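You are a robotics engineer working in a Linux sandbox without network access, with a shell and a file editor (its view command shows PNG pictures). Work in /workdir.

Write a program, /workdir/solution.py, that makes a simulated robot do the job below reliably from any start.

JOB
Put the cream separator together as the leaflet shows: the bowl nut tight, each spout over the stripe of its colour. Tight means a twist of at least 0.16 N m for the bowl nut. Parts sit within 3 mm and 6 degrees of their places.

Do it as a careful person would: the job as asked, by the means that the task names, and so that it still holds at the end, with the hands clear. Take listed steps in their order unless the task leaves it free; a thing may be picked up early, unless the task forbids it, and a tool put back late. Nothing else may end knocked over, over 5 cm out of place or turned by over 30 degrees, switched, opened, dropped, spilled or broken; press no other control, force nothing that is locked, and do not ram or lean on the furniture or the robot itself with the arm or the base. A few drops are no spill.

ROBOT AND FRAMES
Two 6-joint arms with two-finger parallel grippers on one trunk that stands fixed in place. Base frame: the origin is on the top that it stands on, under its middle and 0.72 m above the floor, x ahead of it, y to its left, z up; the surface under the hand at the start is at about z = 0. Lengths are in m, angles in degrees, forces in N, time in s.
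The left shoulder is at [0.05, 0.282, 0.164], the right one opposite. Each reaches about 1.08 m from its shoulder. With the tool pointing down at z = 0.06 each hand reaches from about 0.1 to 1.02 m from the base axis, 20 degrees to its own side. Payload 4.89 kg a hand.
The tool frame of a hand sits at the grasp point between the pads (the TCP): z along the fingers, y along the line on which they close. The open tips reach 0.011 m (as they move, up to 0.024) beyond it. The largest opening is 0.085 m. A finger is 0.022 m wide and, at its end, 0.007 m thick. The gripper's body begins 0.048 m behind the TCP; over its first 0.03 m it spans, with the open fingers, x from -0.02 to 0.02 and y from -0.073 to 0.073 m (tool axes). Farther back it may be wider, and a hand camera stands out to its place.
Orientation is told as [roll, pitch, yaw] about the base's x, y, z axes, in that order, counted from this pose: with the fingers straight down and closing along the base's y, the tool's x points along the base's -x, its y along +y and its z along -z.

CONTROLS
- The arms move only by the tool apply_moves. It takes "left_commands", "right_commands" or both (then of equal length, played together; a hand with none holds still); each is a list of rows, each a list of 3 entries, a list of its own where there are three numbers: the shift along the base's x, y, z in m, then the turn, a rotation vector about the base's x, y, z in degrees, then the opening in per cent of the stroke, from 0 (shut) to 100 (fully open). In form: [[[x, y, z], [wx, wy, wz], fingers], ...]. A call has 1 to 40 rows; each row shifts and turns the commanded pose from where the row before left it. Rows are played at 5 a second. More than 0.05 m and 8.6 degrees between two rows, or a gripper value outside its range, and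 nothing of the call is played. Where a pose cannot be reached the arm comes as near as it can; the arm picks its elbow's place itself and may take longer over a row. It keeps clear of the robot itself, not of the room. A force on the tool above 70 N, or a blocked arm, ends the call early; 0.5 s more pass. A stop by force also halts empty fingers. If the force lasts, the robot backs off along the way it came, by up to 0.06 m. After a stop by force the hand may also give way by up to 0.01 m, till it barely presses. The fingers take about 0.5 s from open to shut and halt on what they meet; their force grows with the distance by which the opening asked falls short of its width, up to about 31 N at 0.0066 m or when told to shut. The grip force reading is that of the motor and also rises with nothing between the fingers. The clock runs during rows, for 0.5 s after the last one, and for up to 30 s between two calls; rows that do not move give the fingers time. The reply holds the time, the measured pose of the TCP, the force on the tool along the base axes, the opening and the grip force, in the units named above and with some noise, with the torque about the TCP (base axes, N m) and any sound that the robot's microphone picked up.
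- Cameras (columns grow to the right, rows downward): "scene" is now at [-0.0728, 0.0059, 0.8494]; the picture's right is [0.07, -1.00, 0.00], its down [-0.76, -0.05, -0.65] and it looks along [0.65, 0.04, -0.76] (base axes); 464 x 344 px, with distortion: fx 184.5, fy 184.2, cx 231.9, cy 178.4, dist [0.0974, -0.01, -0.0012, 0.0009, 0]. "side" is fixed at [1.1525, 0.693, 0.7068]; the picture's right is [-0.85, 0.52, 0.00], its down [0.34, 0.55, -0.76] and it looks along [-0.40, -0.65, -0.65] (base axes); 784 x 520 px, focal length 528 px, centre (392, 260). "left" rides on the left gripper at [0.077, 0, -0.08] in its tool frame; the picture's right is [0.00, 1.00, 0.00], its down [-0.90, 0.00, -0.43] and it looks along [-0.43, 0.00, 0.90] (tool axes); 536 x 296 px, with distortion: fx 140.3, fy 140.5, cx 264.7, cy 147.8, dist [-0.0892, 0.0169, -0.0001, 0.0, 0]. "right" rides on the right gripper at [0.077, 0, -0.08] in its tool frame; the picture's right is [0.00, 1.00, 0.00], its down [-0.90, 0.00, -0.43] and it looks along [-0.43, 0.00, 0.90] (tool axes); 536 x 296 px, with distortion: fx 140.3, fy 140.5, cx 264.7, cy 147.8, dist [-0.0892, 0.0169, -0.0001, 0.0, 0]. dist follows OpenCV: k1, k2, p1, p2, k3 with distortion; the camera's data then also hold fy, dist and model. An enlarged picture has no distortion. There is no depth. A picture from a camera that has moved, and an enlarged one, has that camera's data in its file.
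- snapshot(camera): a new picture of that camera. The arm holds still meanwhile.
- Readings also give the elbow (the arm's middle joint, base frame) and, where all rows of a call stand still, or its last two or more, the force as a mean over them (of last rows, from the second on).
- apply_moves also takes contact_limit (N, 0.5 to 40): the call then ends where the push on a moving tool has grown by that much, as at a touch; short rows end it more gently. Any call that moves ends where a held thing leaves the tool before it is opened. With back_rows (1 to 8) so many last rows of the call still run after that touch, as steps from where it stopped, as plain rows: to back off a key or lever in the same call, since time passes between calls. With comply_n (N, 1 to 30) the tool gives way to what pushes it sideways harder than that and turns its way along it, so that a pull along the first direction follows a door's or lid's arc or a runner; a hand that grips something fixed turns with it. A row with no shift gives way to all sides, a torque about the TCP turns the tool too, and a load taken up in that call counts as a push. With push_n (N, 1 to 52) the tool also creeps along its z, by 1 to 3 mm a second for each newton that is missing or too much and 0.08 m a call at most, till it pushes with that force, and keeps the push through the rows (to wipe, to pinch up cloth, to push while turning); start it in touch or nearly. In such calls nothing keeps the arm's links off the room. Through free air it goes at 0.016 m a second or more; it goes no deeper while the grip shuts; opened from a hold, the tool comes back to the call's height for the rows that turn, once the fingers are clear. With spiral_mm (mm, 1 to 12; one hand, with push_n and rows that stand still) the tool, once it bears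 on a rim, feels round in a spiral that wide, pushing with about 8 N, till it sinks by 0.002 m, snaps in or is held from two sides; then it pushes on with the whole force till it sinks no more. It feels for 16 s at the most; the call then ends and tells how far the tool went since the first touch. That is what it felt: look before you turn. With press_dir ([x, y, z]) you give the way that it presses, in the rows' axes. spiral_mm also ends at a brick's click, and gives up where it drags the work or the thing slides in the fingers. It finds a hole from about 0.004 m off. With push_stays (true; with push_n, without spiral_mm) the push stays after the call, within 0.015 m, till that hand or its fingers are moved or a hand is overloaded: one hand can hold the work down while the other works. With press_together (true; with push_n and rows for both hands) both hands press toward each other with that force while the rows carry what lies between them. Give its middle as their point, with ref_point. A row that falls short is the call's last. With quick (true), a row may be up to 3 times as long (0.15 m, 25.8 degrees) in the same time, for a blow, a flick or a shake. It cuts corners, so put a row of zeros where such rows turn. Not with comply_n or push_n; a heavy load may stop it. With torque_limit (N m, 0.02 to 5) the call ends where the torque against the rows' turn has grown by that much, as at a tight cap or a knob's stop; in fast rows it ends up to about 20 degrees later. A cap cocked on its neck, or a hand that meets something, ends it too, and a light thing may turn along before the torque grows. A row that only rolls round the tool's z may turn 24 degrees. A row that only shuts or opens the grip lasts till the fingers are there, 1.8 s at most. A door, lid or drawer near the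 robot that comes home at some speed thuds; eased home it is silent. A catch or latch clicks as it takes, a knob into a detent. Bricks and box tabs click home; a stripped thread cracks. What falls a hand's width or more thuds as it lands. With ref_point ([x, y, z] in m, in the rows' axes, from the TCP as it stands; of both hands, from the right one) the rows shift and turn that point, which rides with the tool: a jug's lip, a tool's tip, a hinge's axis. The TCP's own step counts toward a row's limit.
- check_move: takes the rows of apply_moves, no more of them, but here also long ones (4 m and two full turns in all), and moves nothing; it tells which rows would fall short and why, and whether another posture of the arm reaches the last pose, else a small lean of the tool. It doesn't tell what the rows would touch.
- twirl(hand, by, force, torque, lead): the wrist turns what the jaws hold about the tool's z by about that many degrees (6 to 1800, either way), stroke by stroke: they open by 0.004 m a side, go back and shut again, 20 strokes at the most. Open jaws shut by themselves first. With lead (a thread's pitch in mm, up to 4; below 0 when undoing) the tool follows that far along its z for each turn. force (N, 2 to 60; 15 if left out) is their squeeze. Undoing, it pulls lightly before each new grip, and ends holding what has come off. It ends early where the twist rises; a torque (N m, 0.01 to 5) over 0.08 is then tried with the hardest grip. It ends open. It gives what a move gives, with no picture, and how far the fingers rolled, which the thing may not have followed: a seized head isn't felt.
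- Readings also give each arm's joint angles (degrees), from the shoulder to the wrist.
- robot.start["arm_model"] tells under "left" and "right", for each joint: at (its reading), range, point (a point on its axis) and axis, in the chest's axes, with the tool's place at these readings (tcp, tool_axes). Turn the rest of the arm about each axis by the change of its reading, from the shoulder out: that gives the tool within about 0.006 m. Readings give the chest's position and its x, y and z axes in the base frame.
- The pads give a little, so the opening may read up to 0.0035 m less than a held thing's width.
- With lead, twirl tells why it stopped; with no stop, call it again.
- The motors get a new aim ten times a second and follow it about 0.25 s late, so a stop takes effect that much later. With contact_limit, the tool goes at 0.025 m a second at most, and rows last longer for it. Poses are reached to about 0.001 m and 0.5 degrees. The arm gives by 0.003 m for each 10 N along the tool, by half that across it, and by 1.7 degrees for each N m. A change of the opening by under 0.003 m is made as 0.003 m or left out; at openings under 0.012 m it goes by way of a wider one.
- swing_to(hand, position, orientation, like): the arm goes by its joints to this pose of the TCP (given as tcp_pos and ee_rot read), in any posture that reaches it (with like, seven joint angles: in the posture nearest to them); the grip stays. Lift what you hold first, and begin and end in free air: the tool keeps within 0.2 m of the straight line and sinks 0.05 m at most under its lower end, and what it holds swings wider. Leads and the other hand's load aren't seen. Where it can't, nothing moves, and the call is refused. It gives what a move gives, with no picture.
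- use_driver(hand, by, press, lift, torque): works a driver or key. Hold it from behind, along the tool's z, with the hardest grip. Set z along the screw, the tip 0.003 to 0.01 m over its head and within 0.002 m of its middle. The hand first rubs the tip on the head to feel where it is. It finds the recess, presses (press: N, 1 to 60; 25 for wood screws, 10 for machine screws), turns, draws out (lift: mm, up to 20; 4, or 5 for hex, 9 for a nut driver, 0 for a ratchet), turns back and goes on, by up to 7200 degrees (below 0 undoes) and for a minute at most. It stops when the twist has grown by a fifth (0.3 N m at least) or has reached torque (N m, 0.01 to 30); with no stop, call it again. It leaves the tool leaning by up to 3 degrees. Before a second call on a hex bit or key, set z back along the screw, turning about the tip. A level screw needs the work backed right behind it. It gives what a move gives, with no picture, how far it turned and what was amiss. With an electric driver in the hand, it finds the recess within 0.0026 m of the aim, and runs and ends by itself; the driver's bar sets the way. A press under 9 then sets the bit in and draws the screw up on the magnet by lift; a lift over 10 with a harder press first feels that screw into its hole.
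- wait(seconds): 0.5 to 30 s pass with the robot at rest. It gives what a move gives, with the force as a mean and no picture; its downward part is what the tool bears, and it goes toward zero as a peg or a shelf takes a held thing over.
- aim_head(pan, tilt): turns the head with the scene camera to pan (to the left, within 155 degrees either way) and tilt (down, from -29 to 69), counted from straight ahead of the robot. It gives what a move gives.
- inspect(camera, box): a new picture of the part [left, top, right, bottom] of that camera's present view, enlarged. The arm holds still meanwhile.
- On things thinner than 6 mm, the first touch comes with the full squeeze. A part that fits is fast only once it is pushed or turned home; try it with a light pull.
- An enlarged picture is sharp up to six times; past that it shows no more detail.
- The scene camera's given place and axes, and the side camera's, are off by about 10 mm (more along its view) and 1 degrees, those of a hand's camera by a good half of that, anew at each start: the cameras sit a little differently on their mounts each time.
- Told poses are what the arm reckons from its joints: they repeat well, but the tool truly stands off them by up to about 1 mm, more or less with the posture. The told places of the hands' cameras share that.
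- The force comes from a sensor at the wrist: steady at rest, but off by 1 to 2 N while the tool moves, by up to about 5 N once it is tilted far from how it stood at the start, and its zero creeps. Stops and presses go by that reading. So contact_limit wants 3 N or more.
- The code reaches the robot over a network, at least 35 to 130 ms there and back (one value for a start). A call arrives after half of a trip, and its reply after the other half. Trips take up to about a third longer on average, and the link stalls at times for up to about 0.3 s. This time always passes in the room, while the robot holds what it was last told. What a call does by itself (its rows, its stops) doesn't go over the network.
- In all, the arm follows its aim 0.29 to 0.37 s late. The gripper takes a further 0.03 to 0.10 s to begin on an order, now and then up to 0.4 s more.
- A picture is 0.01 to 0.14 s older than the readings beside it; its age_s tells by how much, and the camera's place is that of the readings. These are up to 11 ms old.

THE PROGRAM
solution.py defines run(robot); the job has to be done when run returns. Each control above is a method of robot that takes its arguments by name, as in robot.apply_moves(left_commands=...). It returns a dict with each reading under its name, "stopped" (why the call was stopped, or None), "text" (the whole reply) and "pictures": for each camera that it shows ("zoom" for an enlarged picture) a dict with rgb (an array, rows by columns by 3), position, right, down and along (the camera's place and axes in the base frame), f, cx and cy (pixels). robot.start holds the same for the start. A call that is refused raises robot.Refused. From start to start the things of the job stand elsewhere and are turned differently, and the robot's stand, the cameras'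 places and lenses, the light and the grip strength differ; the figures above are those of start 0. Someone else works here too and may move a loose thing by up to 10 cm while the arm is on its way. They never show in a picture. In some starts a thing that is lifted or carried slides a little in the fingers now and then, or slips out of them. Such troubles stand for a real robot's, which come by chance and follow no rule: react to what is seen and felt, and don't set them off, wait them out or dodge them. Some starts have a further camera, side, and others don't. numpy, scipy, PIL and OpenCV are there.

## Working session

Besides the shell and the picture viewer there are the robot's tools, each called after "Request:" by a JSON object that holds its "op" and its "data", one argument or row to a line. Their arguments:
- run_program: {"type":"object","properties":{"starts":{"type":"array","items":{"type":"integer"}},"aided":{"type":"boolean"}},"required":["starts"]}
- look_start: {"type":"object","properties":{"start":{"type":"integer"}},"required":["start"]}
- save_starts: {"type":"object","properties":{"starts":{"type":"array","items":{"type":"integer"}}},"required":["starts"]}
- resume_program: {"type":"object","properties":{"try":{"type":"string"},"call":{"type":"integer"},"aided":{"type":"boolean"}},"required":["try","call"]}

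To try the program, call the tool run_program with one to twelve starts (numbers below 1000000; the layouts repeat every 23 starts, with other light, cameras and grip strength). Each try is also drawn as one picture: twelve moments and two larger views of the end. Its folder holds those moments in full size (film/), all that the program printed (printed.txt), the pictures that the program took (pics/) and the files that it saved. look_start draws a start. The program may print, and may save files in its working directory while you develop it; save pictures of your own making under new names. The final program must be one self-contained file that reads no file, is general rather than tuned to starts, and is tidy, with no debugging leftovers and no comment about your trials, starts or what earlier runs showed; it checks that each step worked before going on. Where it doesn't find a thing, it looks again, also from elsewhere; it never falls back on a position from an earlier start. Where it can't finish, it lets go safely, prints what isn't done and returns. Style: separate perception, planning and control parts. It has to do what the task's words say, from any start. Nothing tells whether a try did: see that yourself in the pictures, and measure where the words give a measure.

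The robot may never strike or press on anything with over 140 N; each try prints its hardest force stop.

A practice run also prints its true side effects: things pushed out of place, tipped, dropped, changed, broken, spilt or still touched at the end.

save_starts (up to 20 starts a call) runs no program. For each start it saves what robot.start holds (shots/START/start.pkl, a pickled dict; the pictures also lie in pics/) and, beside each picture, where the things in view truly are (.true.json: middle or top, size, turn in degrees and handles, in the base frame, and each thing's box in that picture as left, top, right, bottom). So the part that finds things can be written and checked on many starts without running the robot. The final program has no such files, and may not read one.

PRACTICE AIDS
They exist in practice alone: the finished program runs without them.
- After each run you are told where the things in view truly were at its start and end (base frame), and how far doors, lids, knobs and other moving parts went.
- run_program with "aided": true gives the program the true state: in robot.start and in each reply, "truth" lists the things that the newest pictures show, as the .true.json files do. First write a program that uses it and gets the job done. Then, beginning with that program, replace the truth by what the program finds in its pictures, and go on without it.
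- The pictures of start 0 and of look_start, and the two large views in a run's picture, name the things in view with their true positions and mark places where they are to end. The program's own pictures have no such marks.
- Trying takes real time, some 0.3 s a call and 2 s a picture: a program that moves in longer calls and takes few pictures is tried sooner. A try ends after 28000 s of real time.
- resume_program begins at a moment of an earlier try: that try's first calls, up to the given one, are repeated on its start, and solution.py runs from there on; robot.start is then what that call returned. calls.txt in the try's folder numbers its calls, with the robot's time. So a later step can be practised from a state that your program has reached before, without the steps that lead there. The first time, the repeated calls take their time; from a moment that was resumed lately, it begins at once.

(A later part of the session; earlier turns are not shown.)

Request:
{"op": "run_program", "data": {
  "starts": [77,48,76,69,85,86,88,92],
  "aided": true
}}

```text
start 77: the program ran to its end; ended at 1182 s after 582 calls; force stops 0; side effects: none; picture: runs/032_start77/film.png
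truly, at the start (base frame, m): bowl foot middle [0.651, -0.211, 0.058], turned 90.0 degrees; brass distributor middle [0.88, -0.169, 0.039], turned -27.0 degrees; cone disc middle [0.921, -0.436, 0.03], turned 90.0 degrees; cone disc middle [0.921, -0.346, 0.03], turned 90.0 degrees; rubber ring middle [0.656, -0.436, 0.025], turned 90.0 degrees; cone disc middle [0.921, -0.256, 0.03], turned 90.0 degrees; cone disc middle [0.836, -0.436, 0.03], turned 90.0 degrees; cone disc middle [0.836, -0.346, 0.03], turned 90.0 degrees; bowl hood middle [0.656, -0.321, 0.042], turned 90.0 degrees; cone disc middle [0.836, -0.256, 0.03], turned 90.0 degrees; cone disc middle [0.751, -0.436, 0.03], turned 90.0 degrees; cone disc middle [0.751, -0.346, 0.03], turned 90.0 degrees; milk tank middle [0.654, 0.316, 0.05], turned -141.0 degrees; green top cone middle [0.751, -0.256, 0.036], turned 90.0 degrees; blue milk spout middle [0.76, 0.089, 0.053], turned 0.0 degrees; tap stopper middle [0.554, 0.07, 0.009], turned -4.0 degrees
truly, at the end (base frame, m): bowl foot middle [0.721, -0.06, 0.134], turned 87.0 degrees; brass distributor middle [0.721, -0.06, 0.135], turned -32.0 degrees; cone disc middle [0.72, -0.06, 0.138], turned 86.0 degrees; cone disc middle [0.72, -0.06, 0.129], turned 86.0 degrees; rubber ring middle [0.721, -0.06, 0.104], turned 114.0 degrees; cone disc middle [0.721, -0.06, 0.119], turned 86.0 degrees; cone disc middle [0.72, -0.06, 0.135], turned 86.0 degrees; cone disc middle [0.721, -0.06, 0.125], turned 86.0 degrees; bowl hood middle [0.721, -0.061, 0.139], turned 86.0 degrees; cone disc middle [0.721, -0.06, 0.116], turned 83.0 degrees; cone disc middle [0.721, -0.06, 0.132], turned 86.0 degrees; cone disc middle [0.721, -0.06, 0.122], turned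 86.0 degrees; milk tank middle [0.719, -0.06, 0.266], turned -141.0 degrees; green top cone middle [0.721, -0.06, 0.147], turned 86.0 degrees; blue milk spout middle [0.721, -0.094, 0.123], turned -89.0 degrees; tap stopper middle [0.719, -0.061, 0.278], turned 168.0 degrees
INJECT cone disc carry tilted h0.20 call 125
fitting the cone disc: it slipped out of the fingers
fitting the cone disc: the right arm stopped short: stopped in row 3 (right hand): the held thing left the tool; the commanded pose is now the measured one
INJECT bowl hood carry  h0.17 call 322
fitting the bowl hood: it slipped out of the fingers
fitting the yellow spout: the yellow spout is not where it was
The separator is together.
dev: 582 calls, 1182 s, cpu 236

start 48: the program ran to its end; ended at 1061 s after 566 calls; force stops 0; side effects: none; picture: runs/032_start48/film.png
truly, at the start (base frame, m): bowl foot middle [0.651, -0.261, 0.058], turned 90.0 degrees; brass distributor middle [0.906, -0.226, 0.039], turned 90.0 degrees; cone disc middle [0.921, -0.486, 0.03], turned 90.0 degrees; cone disc middle [0.921, -0.396, 0.03], turned 90.0 degrees; rubber ring middle [0.656, -0.486, 0.025], turned 90.0 degrees; cone disc middle [0.921, -0.306, 0.03], turned 90.0 degrees; cone disc middle [0.836, -0.486, 0.03], turned 90.0 degrees; cone disc middle [0.836, -0.396, 0.03], turned 90.0 degrees; bowl hood middle [0.656, -0.371, 0.042], turned 90.0 degrees; cone disc middle [0.836, -0.306, 0.03], turned 90.0 degrees; cone disc middle [0.751, -0.486, 0.03], turned 90.0 degrees; cone disc middle [0.751, -0.396, 0.03], turned 90.0 degrees; milk tank middle [0.721, 0.234, 0.05], turned 90.0 degrees; green top cone middle [0.751, -0.306, 0.036], turned 90.0 degrees; blue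 milk spout middle [0.761, 0.039, 0.053], turned 0.0 degrees; tap stopper middle [0.589, 0.157, 0.017], turned 112.0 degrees
truly, at the end (base frame, m): bowl foot middle [0.721, -0.11, 0.134], turned 87.0 degrees; brass distributor middle [0.721, -0.109, 0.135], turned 87.0 degrees; cone disc middle [0.721, -0.109, 0.138], turned 86.0 degrees; cone disc middle [0.721, -0.109, 0.129], turned 88.0 degrees; rubber ring middle [0.721, -0.11, 0.104], turned 114.0 degrees; cone disc middle [0.721, -0.109, 0.119], turned -30.0 degrees; cone disc middle [0.721, -0.109, 0.135], turned 86.0 degrees; cone disc middle [0.721, -0.11, 0.125], turned 89.0 degrees; bowl hood middle [0.722, -0.11, 0.139], turned 89.0 degrees; cone disc middle [0.721, -0.11, 0.116], turned 87.0 degrees; cone disc middle [0.721, -0.109, 0.132], turned 102.0 degrees; cone disc middle [0.721, -0.11, 0.122], turned 89.0 degrees; milk tank middle [0.722, -0.11, 0.266], turned 90.0 degrees; green top cone middle [0.722, -0.109, 0.147], turned 80.0 degrees; blue milk spout middle [0.723, -0.145, 0.123], turned -89.0 degrees; tap stopper middle [0.721, -0.11, 0.278], turned 117.0 degrees
INJECT distributor carry tilted h0.20 call 120
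fitting the distributor: it slipped out of the fingers
INJECT cone disc carry  h0.20 call 179
fitting the cone disc: it slipped out of the fingers
The separator is together.
dev: 566 calls, 1061 s, cpu 203

start 76: the program ran to its end; ended at 1283 s after 673 calls; force stops 0; side effects: none; picture: runs/032_start76/film.png
truly, at the start (base frame, m): bowl foot middle [0.651, -0.21, 0.058], turned 90.0 degrees; brass distributor middle [0.906, -0.175, 0.039], turned 90.0 degrees; cone disc middle [0.921, -0.435, 0.03], turned 90.0 degrees; cone disc middle [0.921, -0.345, 0.03], turned 90.0 degrees; rubber ring middle [0.656, -0.435, 0.025], turned 90.0 degrees; cone disc middle [0.921, -0.255, 0.03], turned 90.0 degrees; cone disc middle [0.836, -0.435, 0.03], turned 90.0 degrees; cone disc middle [0.836, -0.345, 0.03], turned 90.0 degrees; bowl hood middle [0.656, -0.32, 0.042], turned 90.0 degrees; cone disc middle [0.836, -0.255, 0.03], turned 90.0 degrees; cone disc middle [0.751, -0.435, 0.03], turned 90.0 degrees; cone disc middle [0.751, -0.345, 0.03], turned 90.0 degrees; milk tank middle [0.693, 0.378, 0.05], turned 5.0 degrees; green top cone middle [0.751, -0.255, 0.036], turned 90.0 degrees; blue milk spout middle [0.76, 0.089, 0.053], turned 0.0 degrees; tap stopper middle [0.6, -0.096, 0.018], turned 127.0 degrees
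truly, at the end (base frame, m): bowl foot middle [0.721, -0.061, 0.134], turned 88.0 degrees; brass distributor middle [0.721, -0.061, 0.135], turned 88.0 degrees; cone disc middle [0.722, -0.061, 0.135], turned 88.0 degrees; cone disc middle [0.721, -0.061, 0.138], turned 164.0 degrees; rubber ring middle [0.721, -0.06, 0.104], turned 91.0 degrees; cone disc middle [0.721, -0.061, 0.119], turned 88.0 degrees; cone disc middle [0.721, -0.061, 0.132], turned 88.0 degrees; cone disc middle [0.721, -0.061, 0.125], turned 88.0 degrees; bowl hood middle [0.721, -0.061, 0.139], turned 88.0 degrees; cone disc middle [0.721, -0.06, 0.116], turned 88.0 degrees; cone disc middle [0.721, -0.061, 0.129], turned 88.0 degrees; cone disc middle [0.721, -0.06, 0.122], turned 88.0 degrees; milk tank middle [0.722, -0.061, 0.266], turned -55.0 degrees; green top cone middle [0.722, -0.061, 0.147], turned 79.0 degrees; blue milk spout middle [0.722, -0.096, 0.123], turned -90.0 degrees; tap stopper middle [0.721, -0.061, 0.278], turned 69.0 degrees
fitting the bowl foot: the bowl hood has been moved
fitting the distributor: it slipped out of the fingers
INJECT cone disc carry  h0.20 call 247
fitting the cone disc: it slipped out of the fingers
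INJECT stopper lift  h0.09 call 472
fitting the blue spout: it slipped out of the fingers
The separator is together.
dev: 673 calls, 1283 s, cpu 246

start 69: the program ran to its end; ended at 1121 s after 603 calls; force stops 0; side effects: none; picture: runs/032_start69/film.png
truly, at the start (base frame, m): bowl foot middle [0.664, -0.132, 0.058], turned -93.0 degrees; brass distributor middle [0.822, -0.125, 0.039], turned -15.0 degrees; cone disc middle [0.921, -0.386, 0.03], turned 90.0 degrees; cone disc middle [0.921, -0.296, 0.03], turned 90.0 degrees; rubber ring middle [0.656, -0.386, 0.025], turned 90.0 degrees; cone disc middle [0.921, -0.206, 0.03], turned 90.0 degrees; cone disc middle [0.836, -0.386, 0.03], turned 90.0 degrees; cone disc middle [0.836, -0.296, 0.03], turned 90.0 degrees; bowl hood middle [0.656, -0.271, 0.042], turned 90.0 degrees; cone disc middle [0.836, -0.206, 0.03], turned 90.0 degrees; cone disc middle [0.751, -0.386, 0.03], turned 90.0 degrees; cone disc middle [0.751, -0.296, 0.03], turned 90.0 degrees; milk tank middle [0.681, 0.34, 0.05], turned 68.0 degrees; green top cone middle [0.751, -0.206, 0.036], turned 90.0 degrees; blue milk spout middle [0.76, 0.139, 0.053], turned 0.0 degrees; tap stopper middle [0.571, 0.088, 0.015], turned 72.0 degrees
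truly, at the end (base frame, m): bowl foot middle [0.72, -0.011, 0.134], turned -96.0 degrees; brass distributor middle [0.72, -0.011, 0.135], turned -17.0 degrees; cone disc middle [0.721, -0.01, 0.135], turned 87.0 degrees; cone disc middle [0.721, -0.011, 0.125], turned 87.0 degrees; rubber ring middle [0.72, -0.011, 0.104], turned 100.0 degrees; cone disc middle [0.72, -0.011, 0.116], turned 87.0 degrees; cone disc middle [0.721, -0.011, 0.132], turned 87.0 degrees; cone disc middle [0.72, -0.011, 0.122], turned 87.0 degrees; bowl hood middle [0.721, -0.011, 0.139], turned 89.0 degrees; cone disc middle [0.721, -0.011, 0.138], turned -108.0 degrees; cone disc middle [0.721, -0.011, 0.129], turned 87.0 degrees; cone disc middle [0.72, -0.011, 0.119], turned 87.0 degrees; milk tank middle [0.721, -0.01, 0.266], turned 68.0 degrees; green top cone middle [0.721, -0.011, 0.147], turned 79.0 degrees; blue milk spout middle [0.721, -0.046, 0.123], turned -89.0 degrees; tap stopper middle [0.721, -0.011, 0.278], turned 56.0 degrees
INJECT distributor carry tilted h0.21 call 106
fitting the distributor: it slipped out of the fingers
INJECT cone disc carry  h0.19 call 149
fitting the cone disc: it slipped out of the fingers
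The separator is together.
dev: 603 calls, 1121 s, cpu 184

start 85: the program ran to its end; ended at 1133 s after 588 calls; force stops 0; side effects: none; picture: runs/032_start85/film.png
truly, at the start (base frame, m): bowl foot middle [0.718, -0.344, 0.058], turned 90.0 degrees; brass distributor middle [0.902, -0.315, 0.039], turned -13.0 degrees; cone disc middle [0.971, -0.585, 0.03], turned 90.0 degrees; cone disc middle [0.971, -0.495, 0.03], turned 90.0 degrees; rubber ring middle [0.706, -0.585, 0.025], turned 90.0 degrees; cone disc middle [0.971, -0.405, 0.03], turned 90.0 degrees; cone disc middle [0.886, -0.585, 0.03], turned 90.0 degrees; cone disc middle [0.886, -0.495, 0.03], turned 90.0 degrees; bowl hood middle [0.706, -0.471, 0.042], turned 90.0 degrees; cone disc middle [0.886, -0.405, 0.03], turned 90.0 degrees; cone disc middle [0.801, -0.585, 0.03], turned 90.0 degrees; cone disc middle [0.801, -0.495, 0.03], turned 90.0 degrees; milk tank middle [0.714, 0.195, 0.05], turned -91.0 degrees; green top cone middle [0.801, -0.405, 0.036], turned 90.0 degrees; blue milk spout middle [0.81, -0.061, 0.053], turned 0.0 degrees; tap stopper middle [0.644, -0.078, 0.019], turned 169.0 degrees
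truly, at the end (base frame, m): bowl foot middle [0.771, -0.211, 0.134], turned 87.0 degrees; brass distributor middle [0.77, -0.212, 0.135], turned -18.0 degrees; cone disc middle [0.77, -0.212, 0.138], turned 85.0 degrees; cone disc middle [0.771, -0.211, 0.129], turned 88.0 degrees; rubber ring middle [0.771, -0.21, 0.104], turned 91.0 degrees; cone disc middle [0.77, -0.211, 0.119], turned 87.0 degrees; cone disc middle [0.77, -0.212, 0.135], turned 85.0 degrees; cone disc middle [0.771, -0.212, 0.125], turned 92.0 degrees; bowl hood middle [0.771, -0.212, 0.139], turned 89.0 degrees; cone disc middle [0.771, -0.212, 0.116], turned 87.0 degrees; cone disc middle [0.771, -0.212, 0.132], turned 88.0 degrees; cone disc middle [0.771, -0.212, 0.122], turned 87.0 degrees; milk tank middle [0.771, -0.211, 0.266], turned -93.0 degrees; green top cone middle [0.771, -0.211, 0.147], turned 133.0 degrees; blue milk spout middle [0.771, -0.245, 0.123], turned -90.0 degrees; tap stopper middle [0.771, -0.21, 0.278], turned 118.0 degrees
INJECT cone disc lift  h0.11 call 211
fitting the cone disc: it slipped out of the fingers
INJECT green top cone carry tilted h0.26 call 288
fitting the green top cone: it slipped out of the fingers
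fitting the milk tank: it slipped out of the fingers
The separator is together.
dev: 588 calls, 1133 s, cpu 193

start 86: the program ran to its end; ended at 1188 s after 609 calls; force stops 0; side effects: none; picture: runs/032_start86/film.png
truly, at the start (base frame, m): bowl foot middle [0.655, -0.303, 0.058], turned 59.0 degrees; brass distributor middle [0.84, -0.249, 0.039], turned -152.0 degrees; cone disc middle [0.921, -0.536, 0.03], turned 90.0 degrees; cone disc middle [0.921, -0.446, 0.03], turned 90.0 degrees; rubber ring middle [0.656, -0.536, 0.025], turned 90.0 degrees; cone disc middle [0.921, -0.356, 0.03], turned 90.0 degrees; cone disc middle [0.836, -0.536, 0.03], turned 90.0 degrees; cone disc middle [0.836, -0.446, 0.03], turned 90.0 degrees; bowl hood middle [0.656, -0.421, 0.042], turned 90.0 degrees; cone disc middle [0.836, -0.356, 0.03], turned 90.0 degrees; cone disc middle [0.751, -0.536, 0.03], turned 90.0 degrees; cone disc middle [0.751, -0.446, 0.03], turned 90.0 degrees; milk tank middle [0.665, 0.246, 0.05], turned -16.0 degrees; green top cone middle [0.751, -0.356, 0.036], turned 90.0 degrees; blue milk spout middle [0.76, -0.011, 0.053], turned 0.0 degrees; tap stopper middle [0.575, 0.097, 0.015], turned -138.0 degrees
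truly, at the end (base frame, m): bowl foot middle [0.72, -0.161, 0.134], turned 57.0 degrees; brass distributor middle [0.721, -0.161, 0.135], turned -154.0 degrees; cone disc middle [0.721, -0.162, 0.138], turned 102.0 degrees; cone disc middle [0.721, -0.162, 0.129], turned 87.0 degrees; rubber ring middle [0.721, -0.161, 0.104], turned 85.0 degrees; cone disc middle [0.721, -0.162, 0.119], turned 86.0 degrees; cone disc middle [0.721, -0.161, 0.135], turned 102.0 degrees; cone disc middle [0.721, -0.162, 0.125], turned 87.0 degrees; bowl hood middle [0.722, -0.161, 0.139], turned 90.0 degrees; cone disc middle [0.721, -0.162, 0.116], turned 86.0 degrees; cone disc middle [0.721, -0.162, 0.132], turned 102.0 degrees; cone disc middle [0.721, -0.161, 0.122], turned 87.0 degrees; milk tank middle [0.721, -0.16, 0.266], turned -20.0 degrees; green top cone middle [0.721, -0.161, 0.147], turned 87.0 degrees; blue milk spout middle [0.721, -0.195, 0.123], turned -90.0 degrees; tap stopper middle [0.721, -0.16, 0.278], turned 87.0 degrees
INJECT cone disc lift  h0.11 call 258
fitting the cone disc: it slipped out of the fingers
INJECT bowl nut lift  h0.12 call 345
fitting the bowl nut: it slipped out of the fingers
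fitting the blue spout: the milk tank has been moved
The separator is together.
dev: 609 calls, 1188 s, cpu 222

start 88: the program ran to its end; ended at 1085 s after 560 calls; force stops 0; side effects: none; picture: runs/032_start88/film.png
truly, at the start (base frame, m): bowl foot middle [0.701, -0.361, 0.058], turned 90.0 degrees; brass distributor middle [0.952, -0.317, 0.039], turned 178.0 degrees; cone disc middle [0.971, -0.585, 0.03], turned 90.0 degrees; cone disc middle [0.971, -0.495, 0.03], turned 90.0 degrees; rubber ring middle [0.706, -0.586, 0.025], turned 90.0 degrees; cone disc middle [0.971, -0.405, 0.03], turned 90.0 degrees; cone disc middle [0.886, -0.585, 0.03], turned 90.0 degrees; cone disc middle [0.886, -0.495, 0.03], turned 90.0 degrees; bowl hood middle [0.706, -0.487, 0.042], turned -42.0 degrees; cone disc middle [0.886, -0.405, 0.03], turned 90.0 degrees; cone disc middle [0.801, -0.585, 0.03], turned 90.0 degrees; cone disc middle [0.801, -0.495, 0.03], turned 90.0 degrees; milk tank middle [0.709, 0.183, 0.05], turned 171.0 degrees; green top cone middle [0.801, -0.406, 0.036], turned 90.0 degrees; blue milk spout middle [0.81, -0.061, 0.053], turned 0.0 degrees; tap stopper middle [0.65, -0.071, 0.018], turned 124.0 degrees
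truly, at the end (base frame, m): bowl foot middle [0.771, -0.211, 0.134], turned 89.0 degrees; brass distributor middle [0.771, -0.211, 0.135], turned 172.0 degrees; cone disc middle [0.771, -0.21, 0.135], turned 88.0 degrees; cone disc middle [0.771, -0.211, 0.138], turned 133.0 degrees; rubber ring middle [0.771, -0.212, 0.104], turned 94.0 degrees; cone disc middle [0.772, -0.211, 0.119], turned 88.0 degrees; cone disc middle [0.771, -0.211, 0.132], turned 88.0 degrees; cone disc middle [0.771, -0.211, 0.125], turned 88.0 degrees; bowl hood middle [0.771, -0.212, 0.139], turned -43.0 degrees; cone disc middle [0.772, -0.211, 0.116], turned 88.0 degrees; cone disc middle [0.771, -0.211, 0.129], turned 88.0 degrees; cone disc middle [0.771, -0.211, 0.122], turned 88.0 degrees; milk tank middle [0.771, -0.209, 0.266], turned 170.0 degrees; green top cone middle [0.771, -0.211, 0.147], turned 88.0 degrees; blue milk spout middle [0.771, -0.244, 0.123], turned -90.0 degrees; tap stopper middle [0.771, -0.209, 0.278], turned 175.0 degrees
INJECT cone disc carry  h0.20 call 192
fitting the cone disc: it slipped out of the fingers
INJECT stopper carry  h0.13 call 431
fitting the blue spout: it slipped out of the fingers
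The separator is together.
dev: 560 calls, 1084 s, cpu 180

start 92: the program ran to its end; ended at 1514 s after 779 calls; force stops 0; side effects: none; picture: runs/032_start92/film.png
truly, at the start (base frame, m): bowl foot middle [0.664, -0.132, 0.058], turned -93.0 degrees; brass distributor middle [0.822, -0.125, 0.039], turned -15.0 degrees; cone disc middle [0.921, -0.386, 0.03], turned 90.0 degrees; cone disc middle [0.921, -0.296, 0.03], turned 90.0 degrees; rubber ring middle [0.656, -0.386, 0.025], turned 90.0 degrees; cone disc middle [0.921, -0.206, 0.03], turned 90.0 degrees; cone disc middle [0.836, -0.386, 0.03], turned 90.0 degrees; cone disc middle [0.836, -0.296, 0.03], turned 90.0 degrees; bowl hood middle [0.656, -0.271, 0.042], turned 90.0 degrees; cone disc middle [0.836, -0.206, 0.03], turned 90.0 degrees; cone disc middle [0.751, -0.386, 0.03], turned 90.0 degrees; cone disc middle [0.751, -0.296, 0.03], turned 90.0 degrees; milk tank middle [0.681, 0.34, 0.05], turned 68.0 degrees; green top cone middle [0.751, -0.206, 0.036], turned 90.0 degrees; blue milk spout middle [0.76, 0.139, 0.053], turned 0.0 degrees; tap stopper middle [0.571, 0.088, 0.015], turned 72.0 degrees
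truly, at the end (base frame, m): bowl foot middle [0.721, -0.01, 0.134], turned -104.0 degrees; brass distributor middle [0.721, -0.01, 0.135], turned -19.0 degrees; cone disc middle [0.721, -0.01, 0.135], turned 87.0 degrees; cone disc middle [0.721, -0.01, 0.125], turned 86.0 degrees; rubber ring middle [0.721, -0.01, 0.104], turned 99.0 degrees; cone disc middle [0.721, -0.01, 0.119], turned 88.0 degrees; cone disc middle [0.721, -0.01, 0.132], turned 87.0 degrees; cone disc middle [0.721, -0.01, 0.138], turned 102.0 degrees; bowl hood middle [0.722, -0.01, 0.139], turned 88.0 degrees; cone disc middle [0.721, -0.01, 0.116], turned 87.0 degrees; cone disc middle [0.721, -0.01, 0.129], turned 87.0 degrees; cone disc middle [0.721, -0.01, 0.122], turned 88.0 degrees; milk tank middle [0.719, -0.01, 0.266], turned 68.0 degrees; green top cone middle [0.721, -0.01, 0.147], turned 93.0 degrees; blue milk spout middle [0.722, -0.044, 0.123], turned -88.0 degrees; tap stopper middle [0.72, -0.011, 0.278], turned 22.0 degrees
fitting the bowl foot: it slipped out of the fingers
fitting the distributor: it slipped out of the fingers
INJECT cone disc lift tilted h0.11 call 217
fitting the cone disc: it slipped out of the fingers
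LEANT 299 ['the right upper arm leant on something, up to 42 N']
LEANT 300 ['the right upper arm leant on something, up to 44 N']
fitting the cone disc: the right arm brushed against something
INJECT yellow spout carry  h0.16 call 647
fitting the yellow spout: it slipped out of the fingers
fitting the float chamber: the float chamber is not where it was
The separator is together.
dev: 779 calls, 1514 s, cpu 326
```

```bash
cd /workdir; awk '$1>=283 && $1<=312' runs/032_start92/dev.txt | cut -c1-220; grep -c . runs/032_start92/dev.txt; grep -n "t1[0-9][0-9]>" runs/032*/dev.txt | cut -c1-200 | head -20
```

```text
 283  551.7     r 4c (722.0,-9.4,204.1) [15.2 -9.8  0.2] w57.6 F[0.1, -0.6, -0.3] Mz-0.03 
 284  551.7   L157 find_held DISC s0.41 n353 d(0.1,0.1,-0.1) a0.5 tilt0.4 | true(0.7,-1.0,-13.5) tilt 180
 284  551.7   L158 find_held DISC s0.19 n337 d(2.7,1.4,-10.9) a27.6 tilt27.9 | true(1.8,-1.1,-1.7) tilt 180
 285  551.7   L159 sight_stack STACK s0.66 n1357 d(-0.1,-0.0,-0.6) a0.0 tilt0.0
 286  555.7     r 16c (723.8,-8.6,160.0) [ 14.6 -10.   -0.3] w57.6 F[-0.6, -0.6, 0.0] Mz-0.01 STOP
 287  557.1     r 4 (724.1,-8.3,205.4) [ 14.6 -10.2  -0.2] w57.6 F[-0.2, -0.5, -0.8] Mz-0.03 
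 288  557.1   L160 find_held DISC s0.43 n384 d(-0.1,-0.2,1.0) a2.6 tilt3.2 | true(0.4,-1.9,-14.7) tilt 178
 288  557.1   L161 find_held DISC s0.43 n384 d(-0.2,-0.2,1.0) a2.6 tilt3.2 | true(0.4,-1.9,-14.8) tilt 178
 289  559.2     r 4c (721.8,-9.7,203.3) [15.1 -8.1 -0.1] w57.6 F[0.4, -0.3, -0.8] Mz-0.03 
 290  559.2   L162 find_held DISC s0.43 n354 d(-0.1,0.2,-0.9) a1.4 tilt0.3 | true(0.7,-1.8,-13.7) tilt 180
 290  559.2   L163 find_held DISC s0.42 n354 d(-0.2,0.2,-0.5) a0.9 tilt0.2 | true(0.8,-1.7,-14.0) tilt 180
 291  559.2   L164 sight_stack STACK s0.66 n1288 d(0.2,0.1,-0.6) a0.0 tilt0.0
 292  561.9     r 16c (719.9,-10.8,193.1) [15.1 -9.2 -0.4] w57.6 F[-0.3, -0.6, -0.1] Mz-0.02 STOP
 293  563.0     r 2 (719.7,-10.9,204.7) [15.1 -9.2 -0.4] w57.6 F[-0.1, -0.4, -0.3] Mz-0.03 
 294  563.0   L165 find_held DISC s0.24 n343 d(0.0,0.2,2.7) a7.3 tilt6.5 | true(2.8,-0.0,-15.8) tilt 168
 294  563.0   L166 find_held DISC s0.42 n340 d(0.1,0.2,1.1) a11.3 tilt10.5 | true(3.4,0.0,-14.1) tilt 168
 295  565.3     r 5c (724.6,-8.5,202.8) [ 14.5 -18.7  -1.8] w57.6 F[-0.2, -0.7, 0.2] Mz-0.04 
 296  565.3   L167 find_held DISC s0.44 n336 d(0.2,-0.4,-1.2) a2.1 tilt2.9 | true(1.6,-0.6,-13.5) tilt 177
 296  565.3   L168 find_held DISC s0.27 n349 d(-3.3,-0.4,-16.7) a1.6 tilt1.4 | true(4.5,-0.5,1.9) tilt 177
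 297  565.3   L169 sight_stack STACK s0.64 n1868 d(0.3,-0.1,-0.1) a0.0 tilt0.0
 298  568.0     r 16c (722.7,-6.9,191.2) [ 15.1 -20.4  -1.5] w57.2 F[-0.8, -0.3, -0.5] Mz-0.02 STOP
 299  569.1     r 2 (721.4,-7.6,209.1) [ 15.1 -20.1  -1.6] w57.2 F[-0.2, -0.4, 0.3] Mz-0.03  the right upper arm leant on something, up to 42 N
 300  570.4     r 3 (724.1,-6.6,187.9) [ 15.  -20.8  -1.7] w57.2 F[-1.3, -2.0, -0.3] Mz-0.08  the right upper arm leant on something, up to 44 N
 300  570.4 !!!! the right arm brushed against something
 300  570.4 refuge cone disc right [15. 32. -4.]>[15. 32. -4.] from (881.2,-296.6,29.2) t43>43 drop 0.000 c0.0,0.0 [0.3s]
 301  572.1     r 3 (722.8,-9.5,196.9) [ 15.1 -10.2   0.1] w57.2 F[-0.2, -0.5, 0.0] Mz-0.04 
 302  575.2     r 12 (872.5,-297.0,146.8) [14.5 32.6 -3.7] w56.0 F[-0.6, 1.1, -1.6] Mz-0.1 
 303  580.4     r 23c (873.3,-297.2,45.3) [14.6 32.5 -4.2] w56.0 F[-0.9, 1.2, -1.0] Mz-0.1 STOP
 304  581.5     r 2 (873.3,-297.0,46.5) [14.6 32.5 -4.2] w56.0 F[-1.0, 1.0, -1.1] Mz-0.08 
 305  582.5     r 1 (873.2,-297.0,46.5) [14.6 32.5 -4.2] w69.6 F[-0.8, 1.0, -1.0] Mz-0.08 
 306  584.4     r 6 (873.0,-297.3,146.6) [14.6 32.4 -4.2] w69.6 F[-1.2, 1.0, -1.4] Mz-0.09 
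 307  585.5     r 1 (873.0,-297.3,146.6) [14.6 32.5 -4.2] w85.2 F[-1.2, 1.1, -1.4] Mz-0.1 
 308  587.4     r 6 (880.2,-298.5,216.4) [-0.9  0.3  0.1] w85.2 F[-0.4, 0.0, 0.2] Mz-0.01 
 310  591.6     r 17 (874.4,-293.8,216.8) [ 1.196e+02 -0.000e+00 -1.000e-01] w85.2 F[0.2, -0.4, 0.0] Mz-0.01 
 312  598.8     r 32 (871.4,-299.8,216.5) [-121.3   -0.4   -0.2] w85.2 F[-0.1, -0.2, -0.1] Mz0.0 
907
```

View /workdir/runs/032_start92/film.png

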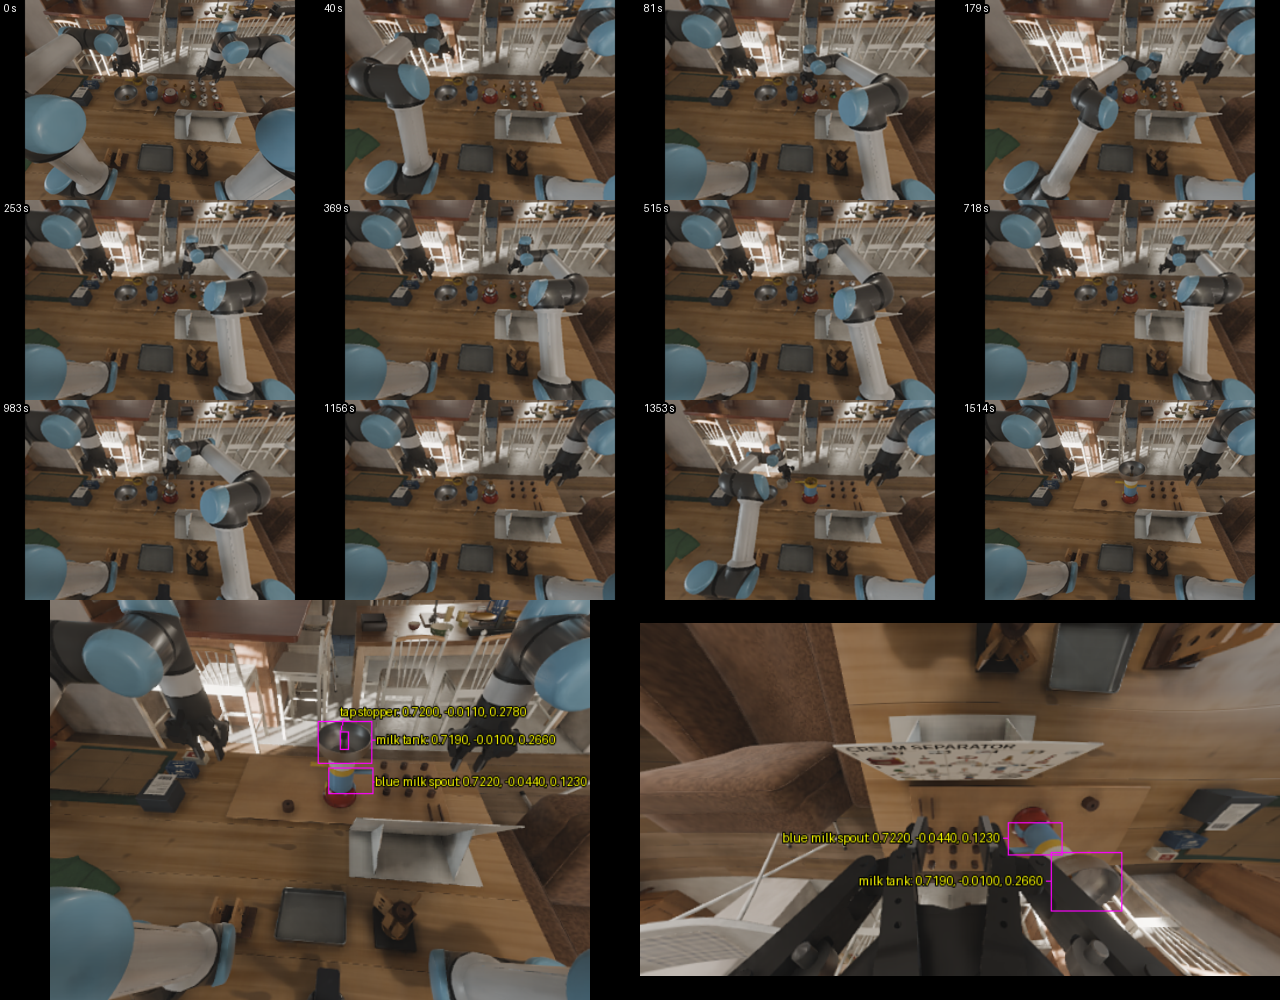

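```bash
cd /workdir; awk '$1>=217 && $1<=283' runs/032_start92/dev.txt | grep -v "confirm [A-Z]" | cut -c1-200 | head -90
```

```text
 217  445.7     r 6 (834.9,-294.6,126.5) [15.2 -0.5 -0.1] w46.0 F[0.1, -0.2, -0.1] Mz-0.02 
 217  445.7 !!!! INJECT lift 1
 217  445.7 !!!! it slipped out of the fingers
 218  446.8     r 2 (835.1,-294.7,134.7) [15.2 -0.4 -0.1] w46.0 F[0.6, 0.1, -0.2] Mz-0.03 
 219  448.0     r 1 (835.1,-294.7,134.6) [15.2 -0.4 -0.1] w84.8 F[0.6, 0.1, -0.5] Mz-0.04 
 220  449.3     r 3 (844.5,-293.8,216.2) [-0.8  0.1 -0.1] w84.8 F[-0.2, 0.1, -0.7] Mz-0.01 
 222  453.5     r 17 (837.9,-289.3,216.4) [ 1.195e+02 -1.000e-01  1.000e-01] w84.8 F[-0.3, 0.2, -0.8] Mz-0.01 
 224  460.7     r 32 (838.0,-298.9,215.9) [-1.205e+02  0.000e+00  1.000e-01] w84.8 F[-0.2, 0.5, -0.6] Mz-0.01 
 225  460.7 strays L108 cone disc 3v s0.52 n348 (881.1,-296.5,29.3) tilt 44 | true(9.6,0.4,-8.2) tilt 135 ; s0.19 n285 (763.2,-381.4,20.0) tilt 33 [6.8s]
 226  471.5     r 16 (903.5,-299.0,129.0) [-0.8 -0.1  0.1] w84.8 F[-0.5, -0.2, -0.2] Mz-0.01 
 228  475.4     r 16 (863.5,-271.3,128.8) [ 1.19e+02 -1.00e-01  1.00e-01] w84.8 F[-0.2, -0.5, -0.7] Mz-0.02 
 229  475.4 strays L109 cone disc 5v s0.43 n1049 (881.2,-296.6,29.2) tilt 43 | true(9.3,0.5,-8.2) tilt 135 [1.5s]
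 229  475.4 fitting cone disc right [15. 32. -4.]>[ 15. -10.   0.] from (881.2,-296.6,29.2) t43>0 drop 0.008 c0.0,0.7 [1.8s]
 230  480.1     r 1 (863.5,-271.4,128.7) [ 1.195e+02 -1.000e-01  1.000e-01] w69.9 F[0.2, -0.2, -0.8] Mz-0.02 
 231  483.8     r 15 (871.5,-298.9,147.6) [14.2 32.7 -3.8] w69.9 F[-0.9, 0.9, -1.6] Mz-0.07 
 233  483.8 confirm cone disc None [0.0s]
 234  488.2     r 17c (871.8,-296.9,78.6) [14.6 32.  -4.8] w69.9 F[-0.5, 0.7, -1.1] Mz-0.05 
 236  491.0     r 10c (871.1,-298.0,44.0) [14.3 33.2 -4. ] w69.9 F[-0.8, 0.4, -1.4] Mz-0.02 
 237  492.1     r 1 (871.1,-298.1,43.3) [14.8 33.2 -4. ] w57.6 F[-1.1, 1.7, -0.8] Mz-0.11 
 238  494.1     r 7 (871.1,-298.2,147.7) [14.8 33.2 -4. ] w57.6 F[-0.3, 1.1, -1.3] Mz-0.09 
 239  497.5     r 12 (722.4,-8.1,197.2) [14.7 -9.8 -0.1] w57.6 F[0.4, -0.6, 0.0] Mz-0.04 
 240  497.5   L120 find_held DISC s0.41 n352 d(1.2,0.9,-0.5) a1.8 tilt2.0 | true(1.1,-1.0,-13.3) tilt 179
 240  497.5   L121 find_held DISC s0.22 n328 d(2.8,1.4,-8.7) a26.8 tilt27.0 | true(2.9,-0.8,-4.2) tilt 179
 241  499.8     r 5c (722.4,-10.1,203.9) [ 15.3 -10.8   0.1] w57.6 F[-0.3, -0.2, -0.2] Mz-0.03 
 242  499.8   L122 find_held DISC s0.40 n353 d(-0.6,-0.1,0.1) a0.2 tilt0.8 | true(0.8,-0.9,-14.1) tilt 180
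 242  499.8   L123 find_held DISC s0.22 n329 d(0.9,0.2,-8.2) a24.9 tilt25.8 | true(2.7,-0.5,-5.0) tilt 180
 243  499.8   L124 sight_stack STACK s0.66 n1415 d(-0.0,0.0,-0.5) a0.0 tilt0.0
 244  503.5     r 14c (722.6,-10.0,159.8) [ 14.8 -10.4   0. ] w57.6 F[-0.3, -0.4, 0.7] Mz-0.03 STOP
 245  505.0     r 4 (722.3,-10.2,205.3) [ 14.7 -10.8  -0.4] w57.6 F[0.2, -0.3, -0.6] Mz-0.03 
 246  505.0   L125 find_held DISC s0.39 n354 d(-0.2,0.1,-0.5) a0.5 tilt0.4 | true(1.0,-0.9,-13.1) tilt 179
 246  505.0   L126 find_held DISC s0.32 n352 d(-0.8,0.1,1.8) a3.9 tilt3.2 | true(1.1,-0.9,-15.3) tilt 179
 247  507.0     r 4c (722.1,-9.7,204.9) [15.2 -9.8  0.3] w57.6 F[-0.2, -0.2, -0.3] Mz-0.02 
 248  507.0   L127 find_held DISC s0.41 n353 d(0.1,0.0,0.3) a0.5 tilt0.8 | true(0.9,-0.6,-13.9) tilt 179
 248  507.0   L128 find_held DISC s0.23 n322 d(-6.3,-1.3,-17.5) a6.3 tilt5.1 | true(6.5,0.6,3.9) tilt 179
 249  507.0   L129 sight_stack STACK s0.66 n1360 d(-0.1,0.1,-0.7) a0.0 tilt0.0
 250  511.2     r 16c (723.6,-9.6,159.8) [15.2 -9.9 -0.2] w57.6 F[-0.4, -0.5, 0.7] Mz-0.02 STOP
 251  512.7     r 4 (723.7,-9.3,205.7) [ 15.2 -10.2  -0.1] w57.6 F[0.3, -0.2, -0.9] Mz-0.03 
 252  512.7   L130 find_held DISC s0.41 n353 d(0.1,-0.1,-0.0) a0.4 tilt0.1 | true(1.2,-0.8,-13.7) tilt 180
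 252  512.7   L131 find_held DISC s0.41 n353 d(0.1,-0.1,-0.0) a0.4 tilt0.1 | true(1.2,-0.8,-13.7) tilt 180
 253  514.7     r 4c (722.4,-9.5,203.8) [ 14.7 -10.2  -0.1] w57.6 F[-0.1, -0.4, -0.2] Mz-0.03 
 254  514.7   L132 find_held DISC s0.41 n351 d(0.2,0.1,0.8) a0.4 tilt0.4 | true(0.2,-0.8,-14.6) tilt 180
 254  514.7   L133 find_held DISC s0.22 n327 d(-6.6,-1.8,-16.5) a5.9 tilt5.9 | true(6.3,0.8,2.8) tilt 180
 255  514.7   L134 sight_stack STACK s0.66 n1357 d(0.2,-0.0,-0.4) a0.0 tilt0.0
 256  518.7     r 16c (720.3,-9.4,159.8) [15.2 -9.7 -0.1] w57.6 F[0.0, -0.2, 0.6] Mz-0.01 STOP
 257  520.2     r 4 (720.4,-9.6,204.3) [15.2 -9.7 -0.1] w57.6 F[-0.3, -0.6, -0.4] Mz-0.04 
 258  520.2   L135 find_held DISC s0.40 n353 d(-0.2,0.2,-0.6) a0.0 tilt0.1 | true(0.4,-0.8,-13.4) tilt 180
 258  520.2   L136 find_held DISC s0.22 n314 d(-7.6,-1.3,-17.0) a6.1 tilt6.0 | true(6.9,0.5,3.0) tilt 180
 259  522.2     r 4c (722.6,-9.3,204.1) [ 14.7 -10.2  -0.1] w57.6 F[-0.2, -0.5, -0.2] Mz-0.04 
 260  522.2   L137 find_held DISC s0.41 n353 d(0.3,-0.3,0.1) a0.1 tilt0.3 | true(-0.0,-0.9,-13.3) tilt 179
 260  522.2   L138 find_held DISC s0.41 n352 d(0.2,-0.3,0.5) a0.8 tilt1.1 | true(-0.0,-0.8,-13.7) tilt 179
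 261  522.2   L139 sight_stack STACK s0.65 n1365 d(-0.1,-0.2,-0.9) a0.0 tilt0.0
 262  526.2     r 16c (720.9,-9.5,159.8) [15.3 -9.6  0.4] w57.6 F[-0.5, -0.6, 0.6] Mz-0.03 STOP
 263  527.7     r 4 (721.1,-9.3,205.2) [15.3 -9.6  0.4] w57.6 F[-0.4, -0.2, -0.3] Mz-0.03 
 264  527.7   L140 find_held DISC s0.41 n353 d(-0.4,0.2,0.6) a0.6 tilt0.6 | true(0.7,-1.1,-13.9) tilt 179
 264  527.7   L141 find_held DISC s0.42 n353 d(-0.4,0.2,0.7) a0.7 tilt0.7 | true(0.7,-1.1,-14.0) tilt 179
 265  529.8     r 4c (722.2,-10.1,202.9) [ 14.7 -10.3  -0.1] w57.6 F[-0.3, -0.3, -0.3] Mz-0.02 
 266  529.8   L142 find_held DISC s0.39 n352 d(0.3,-0.0,-0.4) a0.3 tilt0.6 | true(0.5,-1.2,-13.2) tilt 179
 266  529.8   L143 find_held DISC s0.40 n352 d(0.2,-0.1,-0.0) a0.4 tilt1.3 | true(0.5,-1.2,-13.6) tilt 179
 267  529.8   L144 sight_stack STACK s0.65 n1355 d(0.0,0.2,-0.9) a0.0 tilt0.0
 268  533.9     r 16c (722.7,-10.2,159.7) [15.1 -9.8 -0.2] w57.6 F[0.5, -0.1, 0.6] Mz-0.01 STOP
 269  535.4     r 4 (722.8,-10.1,205.3) [15.1 -9.8 -0.2] w57.6 F[-0.6, -0.4, -0.3] Mz-0.03 
 270  535.4   L145 find_held DISC s0.42 n353 d(-0.0,-0.1,-0.3) a0.3 tilt0.1 | true(0.9,-1.1,-13.4) tilt 180
 270  535.4   L146 find_held DISC s0.42 n353 d(-0.0,-0.1,-0.3) a0.3 tilt0.1 | true(0.9,-1.1,-13.4) tilt 180
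 271  537.4     r 4c (721.9,-10.4,204.3) [ 15.2 -10.2   0.4] w57.6 F[-0.5, -0.8, -0.2] Mz-0.04 
 272  537.4   L147 find_held DISC s0.42 n353 d(0.0,-0.0,-0.0) a0.1 tilt0.5 | true(0.8,-0.9,-13.3) tilt 179
 272  537.4   L148 find_held DISC s0.19 n331 d(1.8,0.2,-9.0) a27.5 tilt27.2 | true(2.8,-0.3,-3.5) tilt 179
 273  537.4   L149 sight_stack STACK s0.66 n1363 d(0.2,0.0,-0.4) a0.0 tilt0.0
 274  541.0     r 14c (721.6,-10.0,159.8) [15.1 -9.8 -0.2] w57.6 F[0.0, -0.1, 0.9] Mz-0.02 STOP
 275  542.5     r 4 (721.7,-9.8,205.4) [15.1 -9.8 -0.2] w57.6 F[-0.4, -0.7, -0.2] Mz-0.04 
 276  542.5   L150 find_held DISC s0.42 n354 d(-0.2,0.1,0.5) a0.2 tilt0.1 | true(1.1,-1.5,-13.9) tilt 180
 276  542.5   L151 find_held DISC s0.20 n330 d(1.8,0.1,-8.8) a27.3 tilt27.3 | true(2.9,-0.8,-3.7) tilt 180
 277  544.1     r 2c (722.5,-9.8,203.6) [ 14.7 -10.3  -0.1] w57.6 F[0.1, 0.1, -0.4] Mz-0.01 
 278  544.1   L152 find_held DISC s0.40 n352 d(-0.0,-0.1,0.0) a0.2 tilt0.7 | true(0.4,-1.4,-14.1) tilt 179
 278  544.1   L153 find_held DISC s0.41 n352 d(-0.0,-0.1,0.0) a0.2 tilt0.8 | true(0.4,-1.4,-14.2) tilt 179
 279  544.1   L154 sight_stack STACK s0.67 n1362 d(-0.2,0.1,-0.5) a0.0 tilt0.0
 280  548.2     r 16c (722.8,-8.8,159.9) [15.2 -9.8  0.2] w57.6 F[0.0, -0.5, 1.3] Mz-0.02 STOP
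 281  549.6     r 4 (722.9,-8.4,205.0) [15.2 -9.9  0.2] w57.6 F[-0.2, -0.4, -0.7] Mz-0.04 
 282  549.6   L155 find_held DISC s0.40 n352 d(0.1,0.0,-0.1) a0.5 tilt0.4 | true(0.9,-0.9,-13.4) tilt 180
 282  549.6   L156 find_held DISC s0.40 n352 d(0.1,0.0,-0.1) a0.5 tilt0.4 | true(0.9,-0.9,-13.4) tilt 180
 283  551.7     r 4c (722.0,-9.4,204.1) [15.2 -9.8  0.2] w57.6 F[0.1, -0.6, -0.3] Mz-0.03 
```

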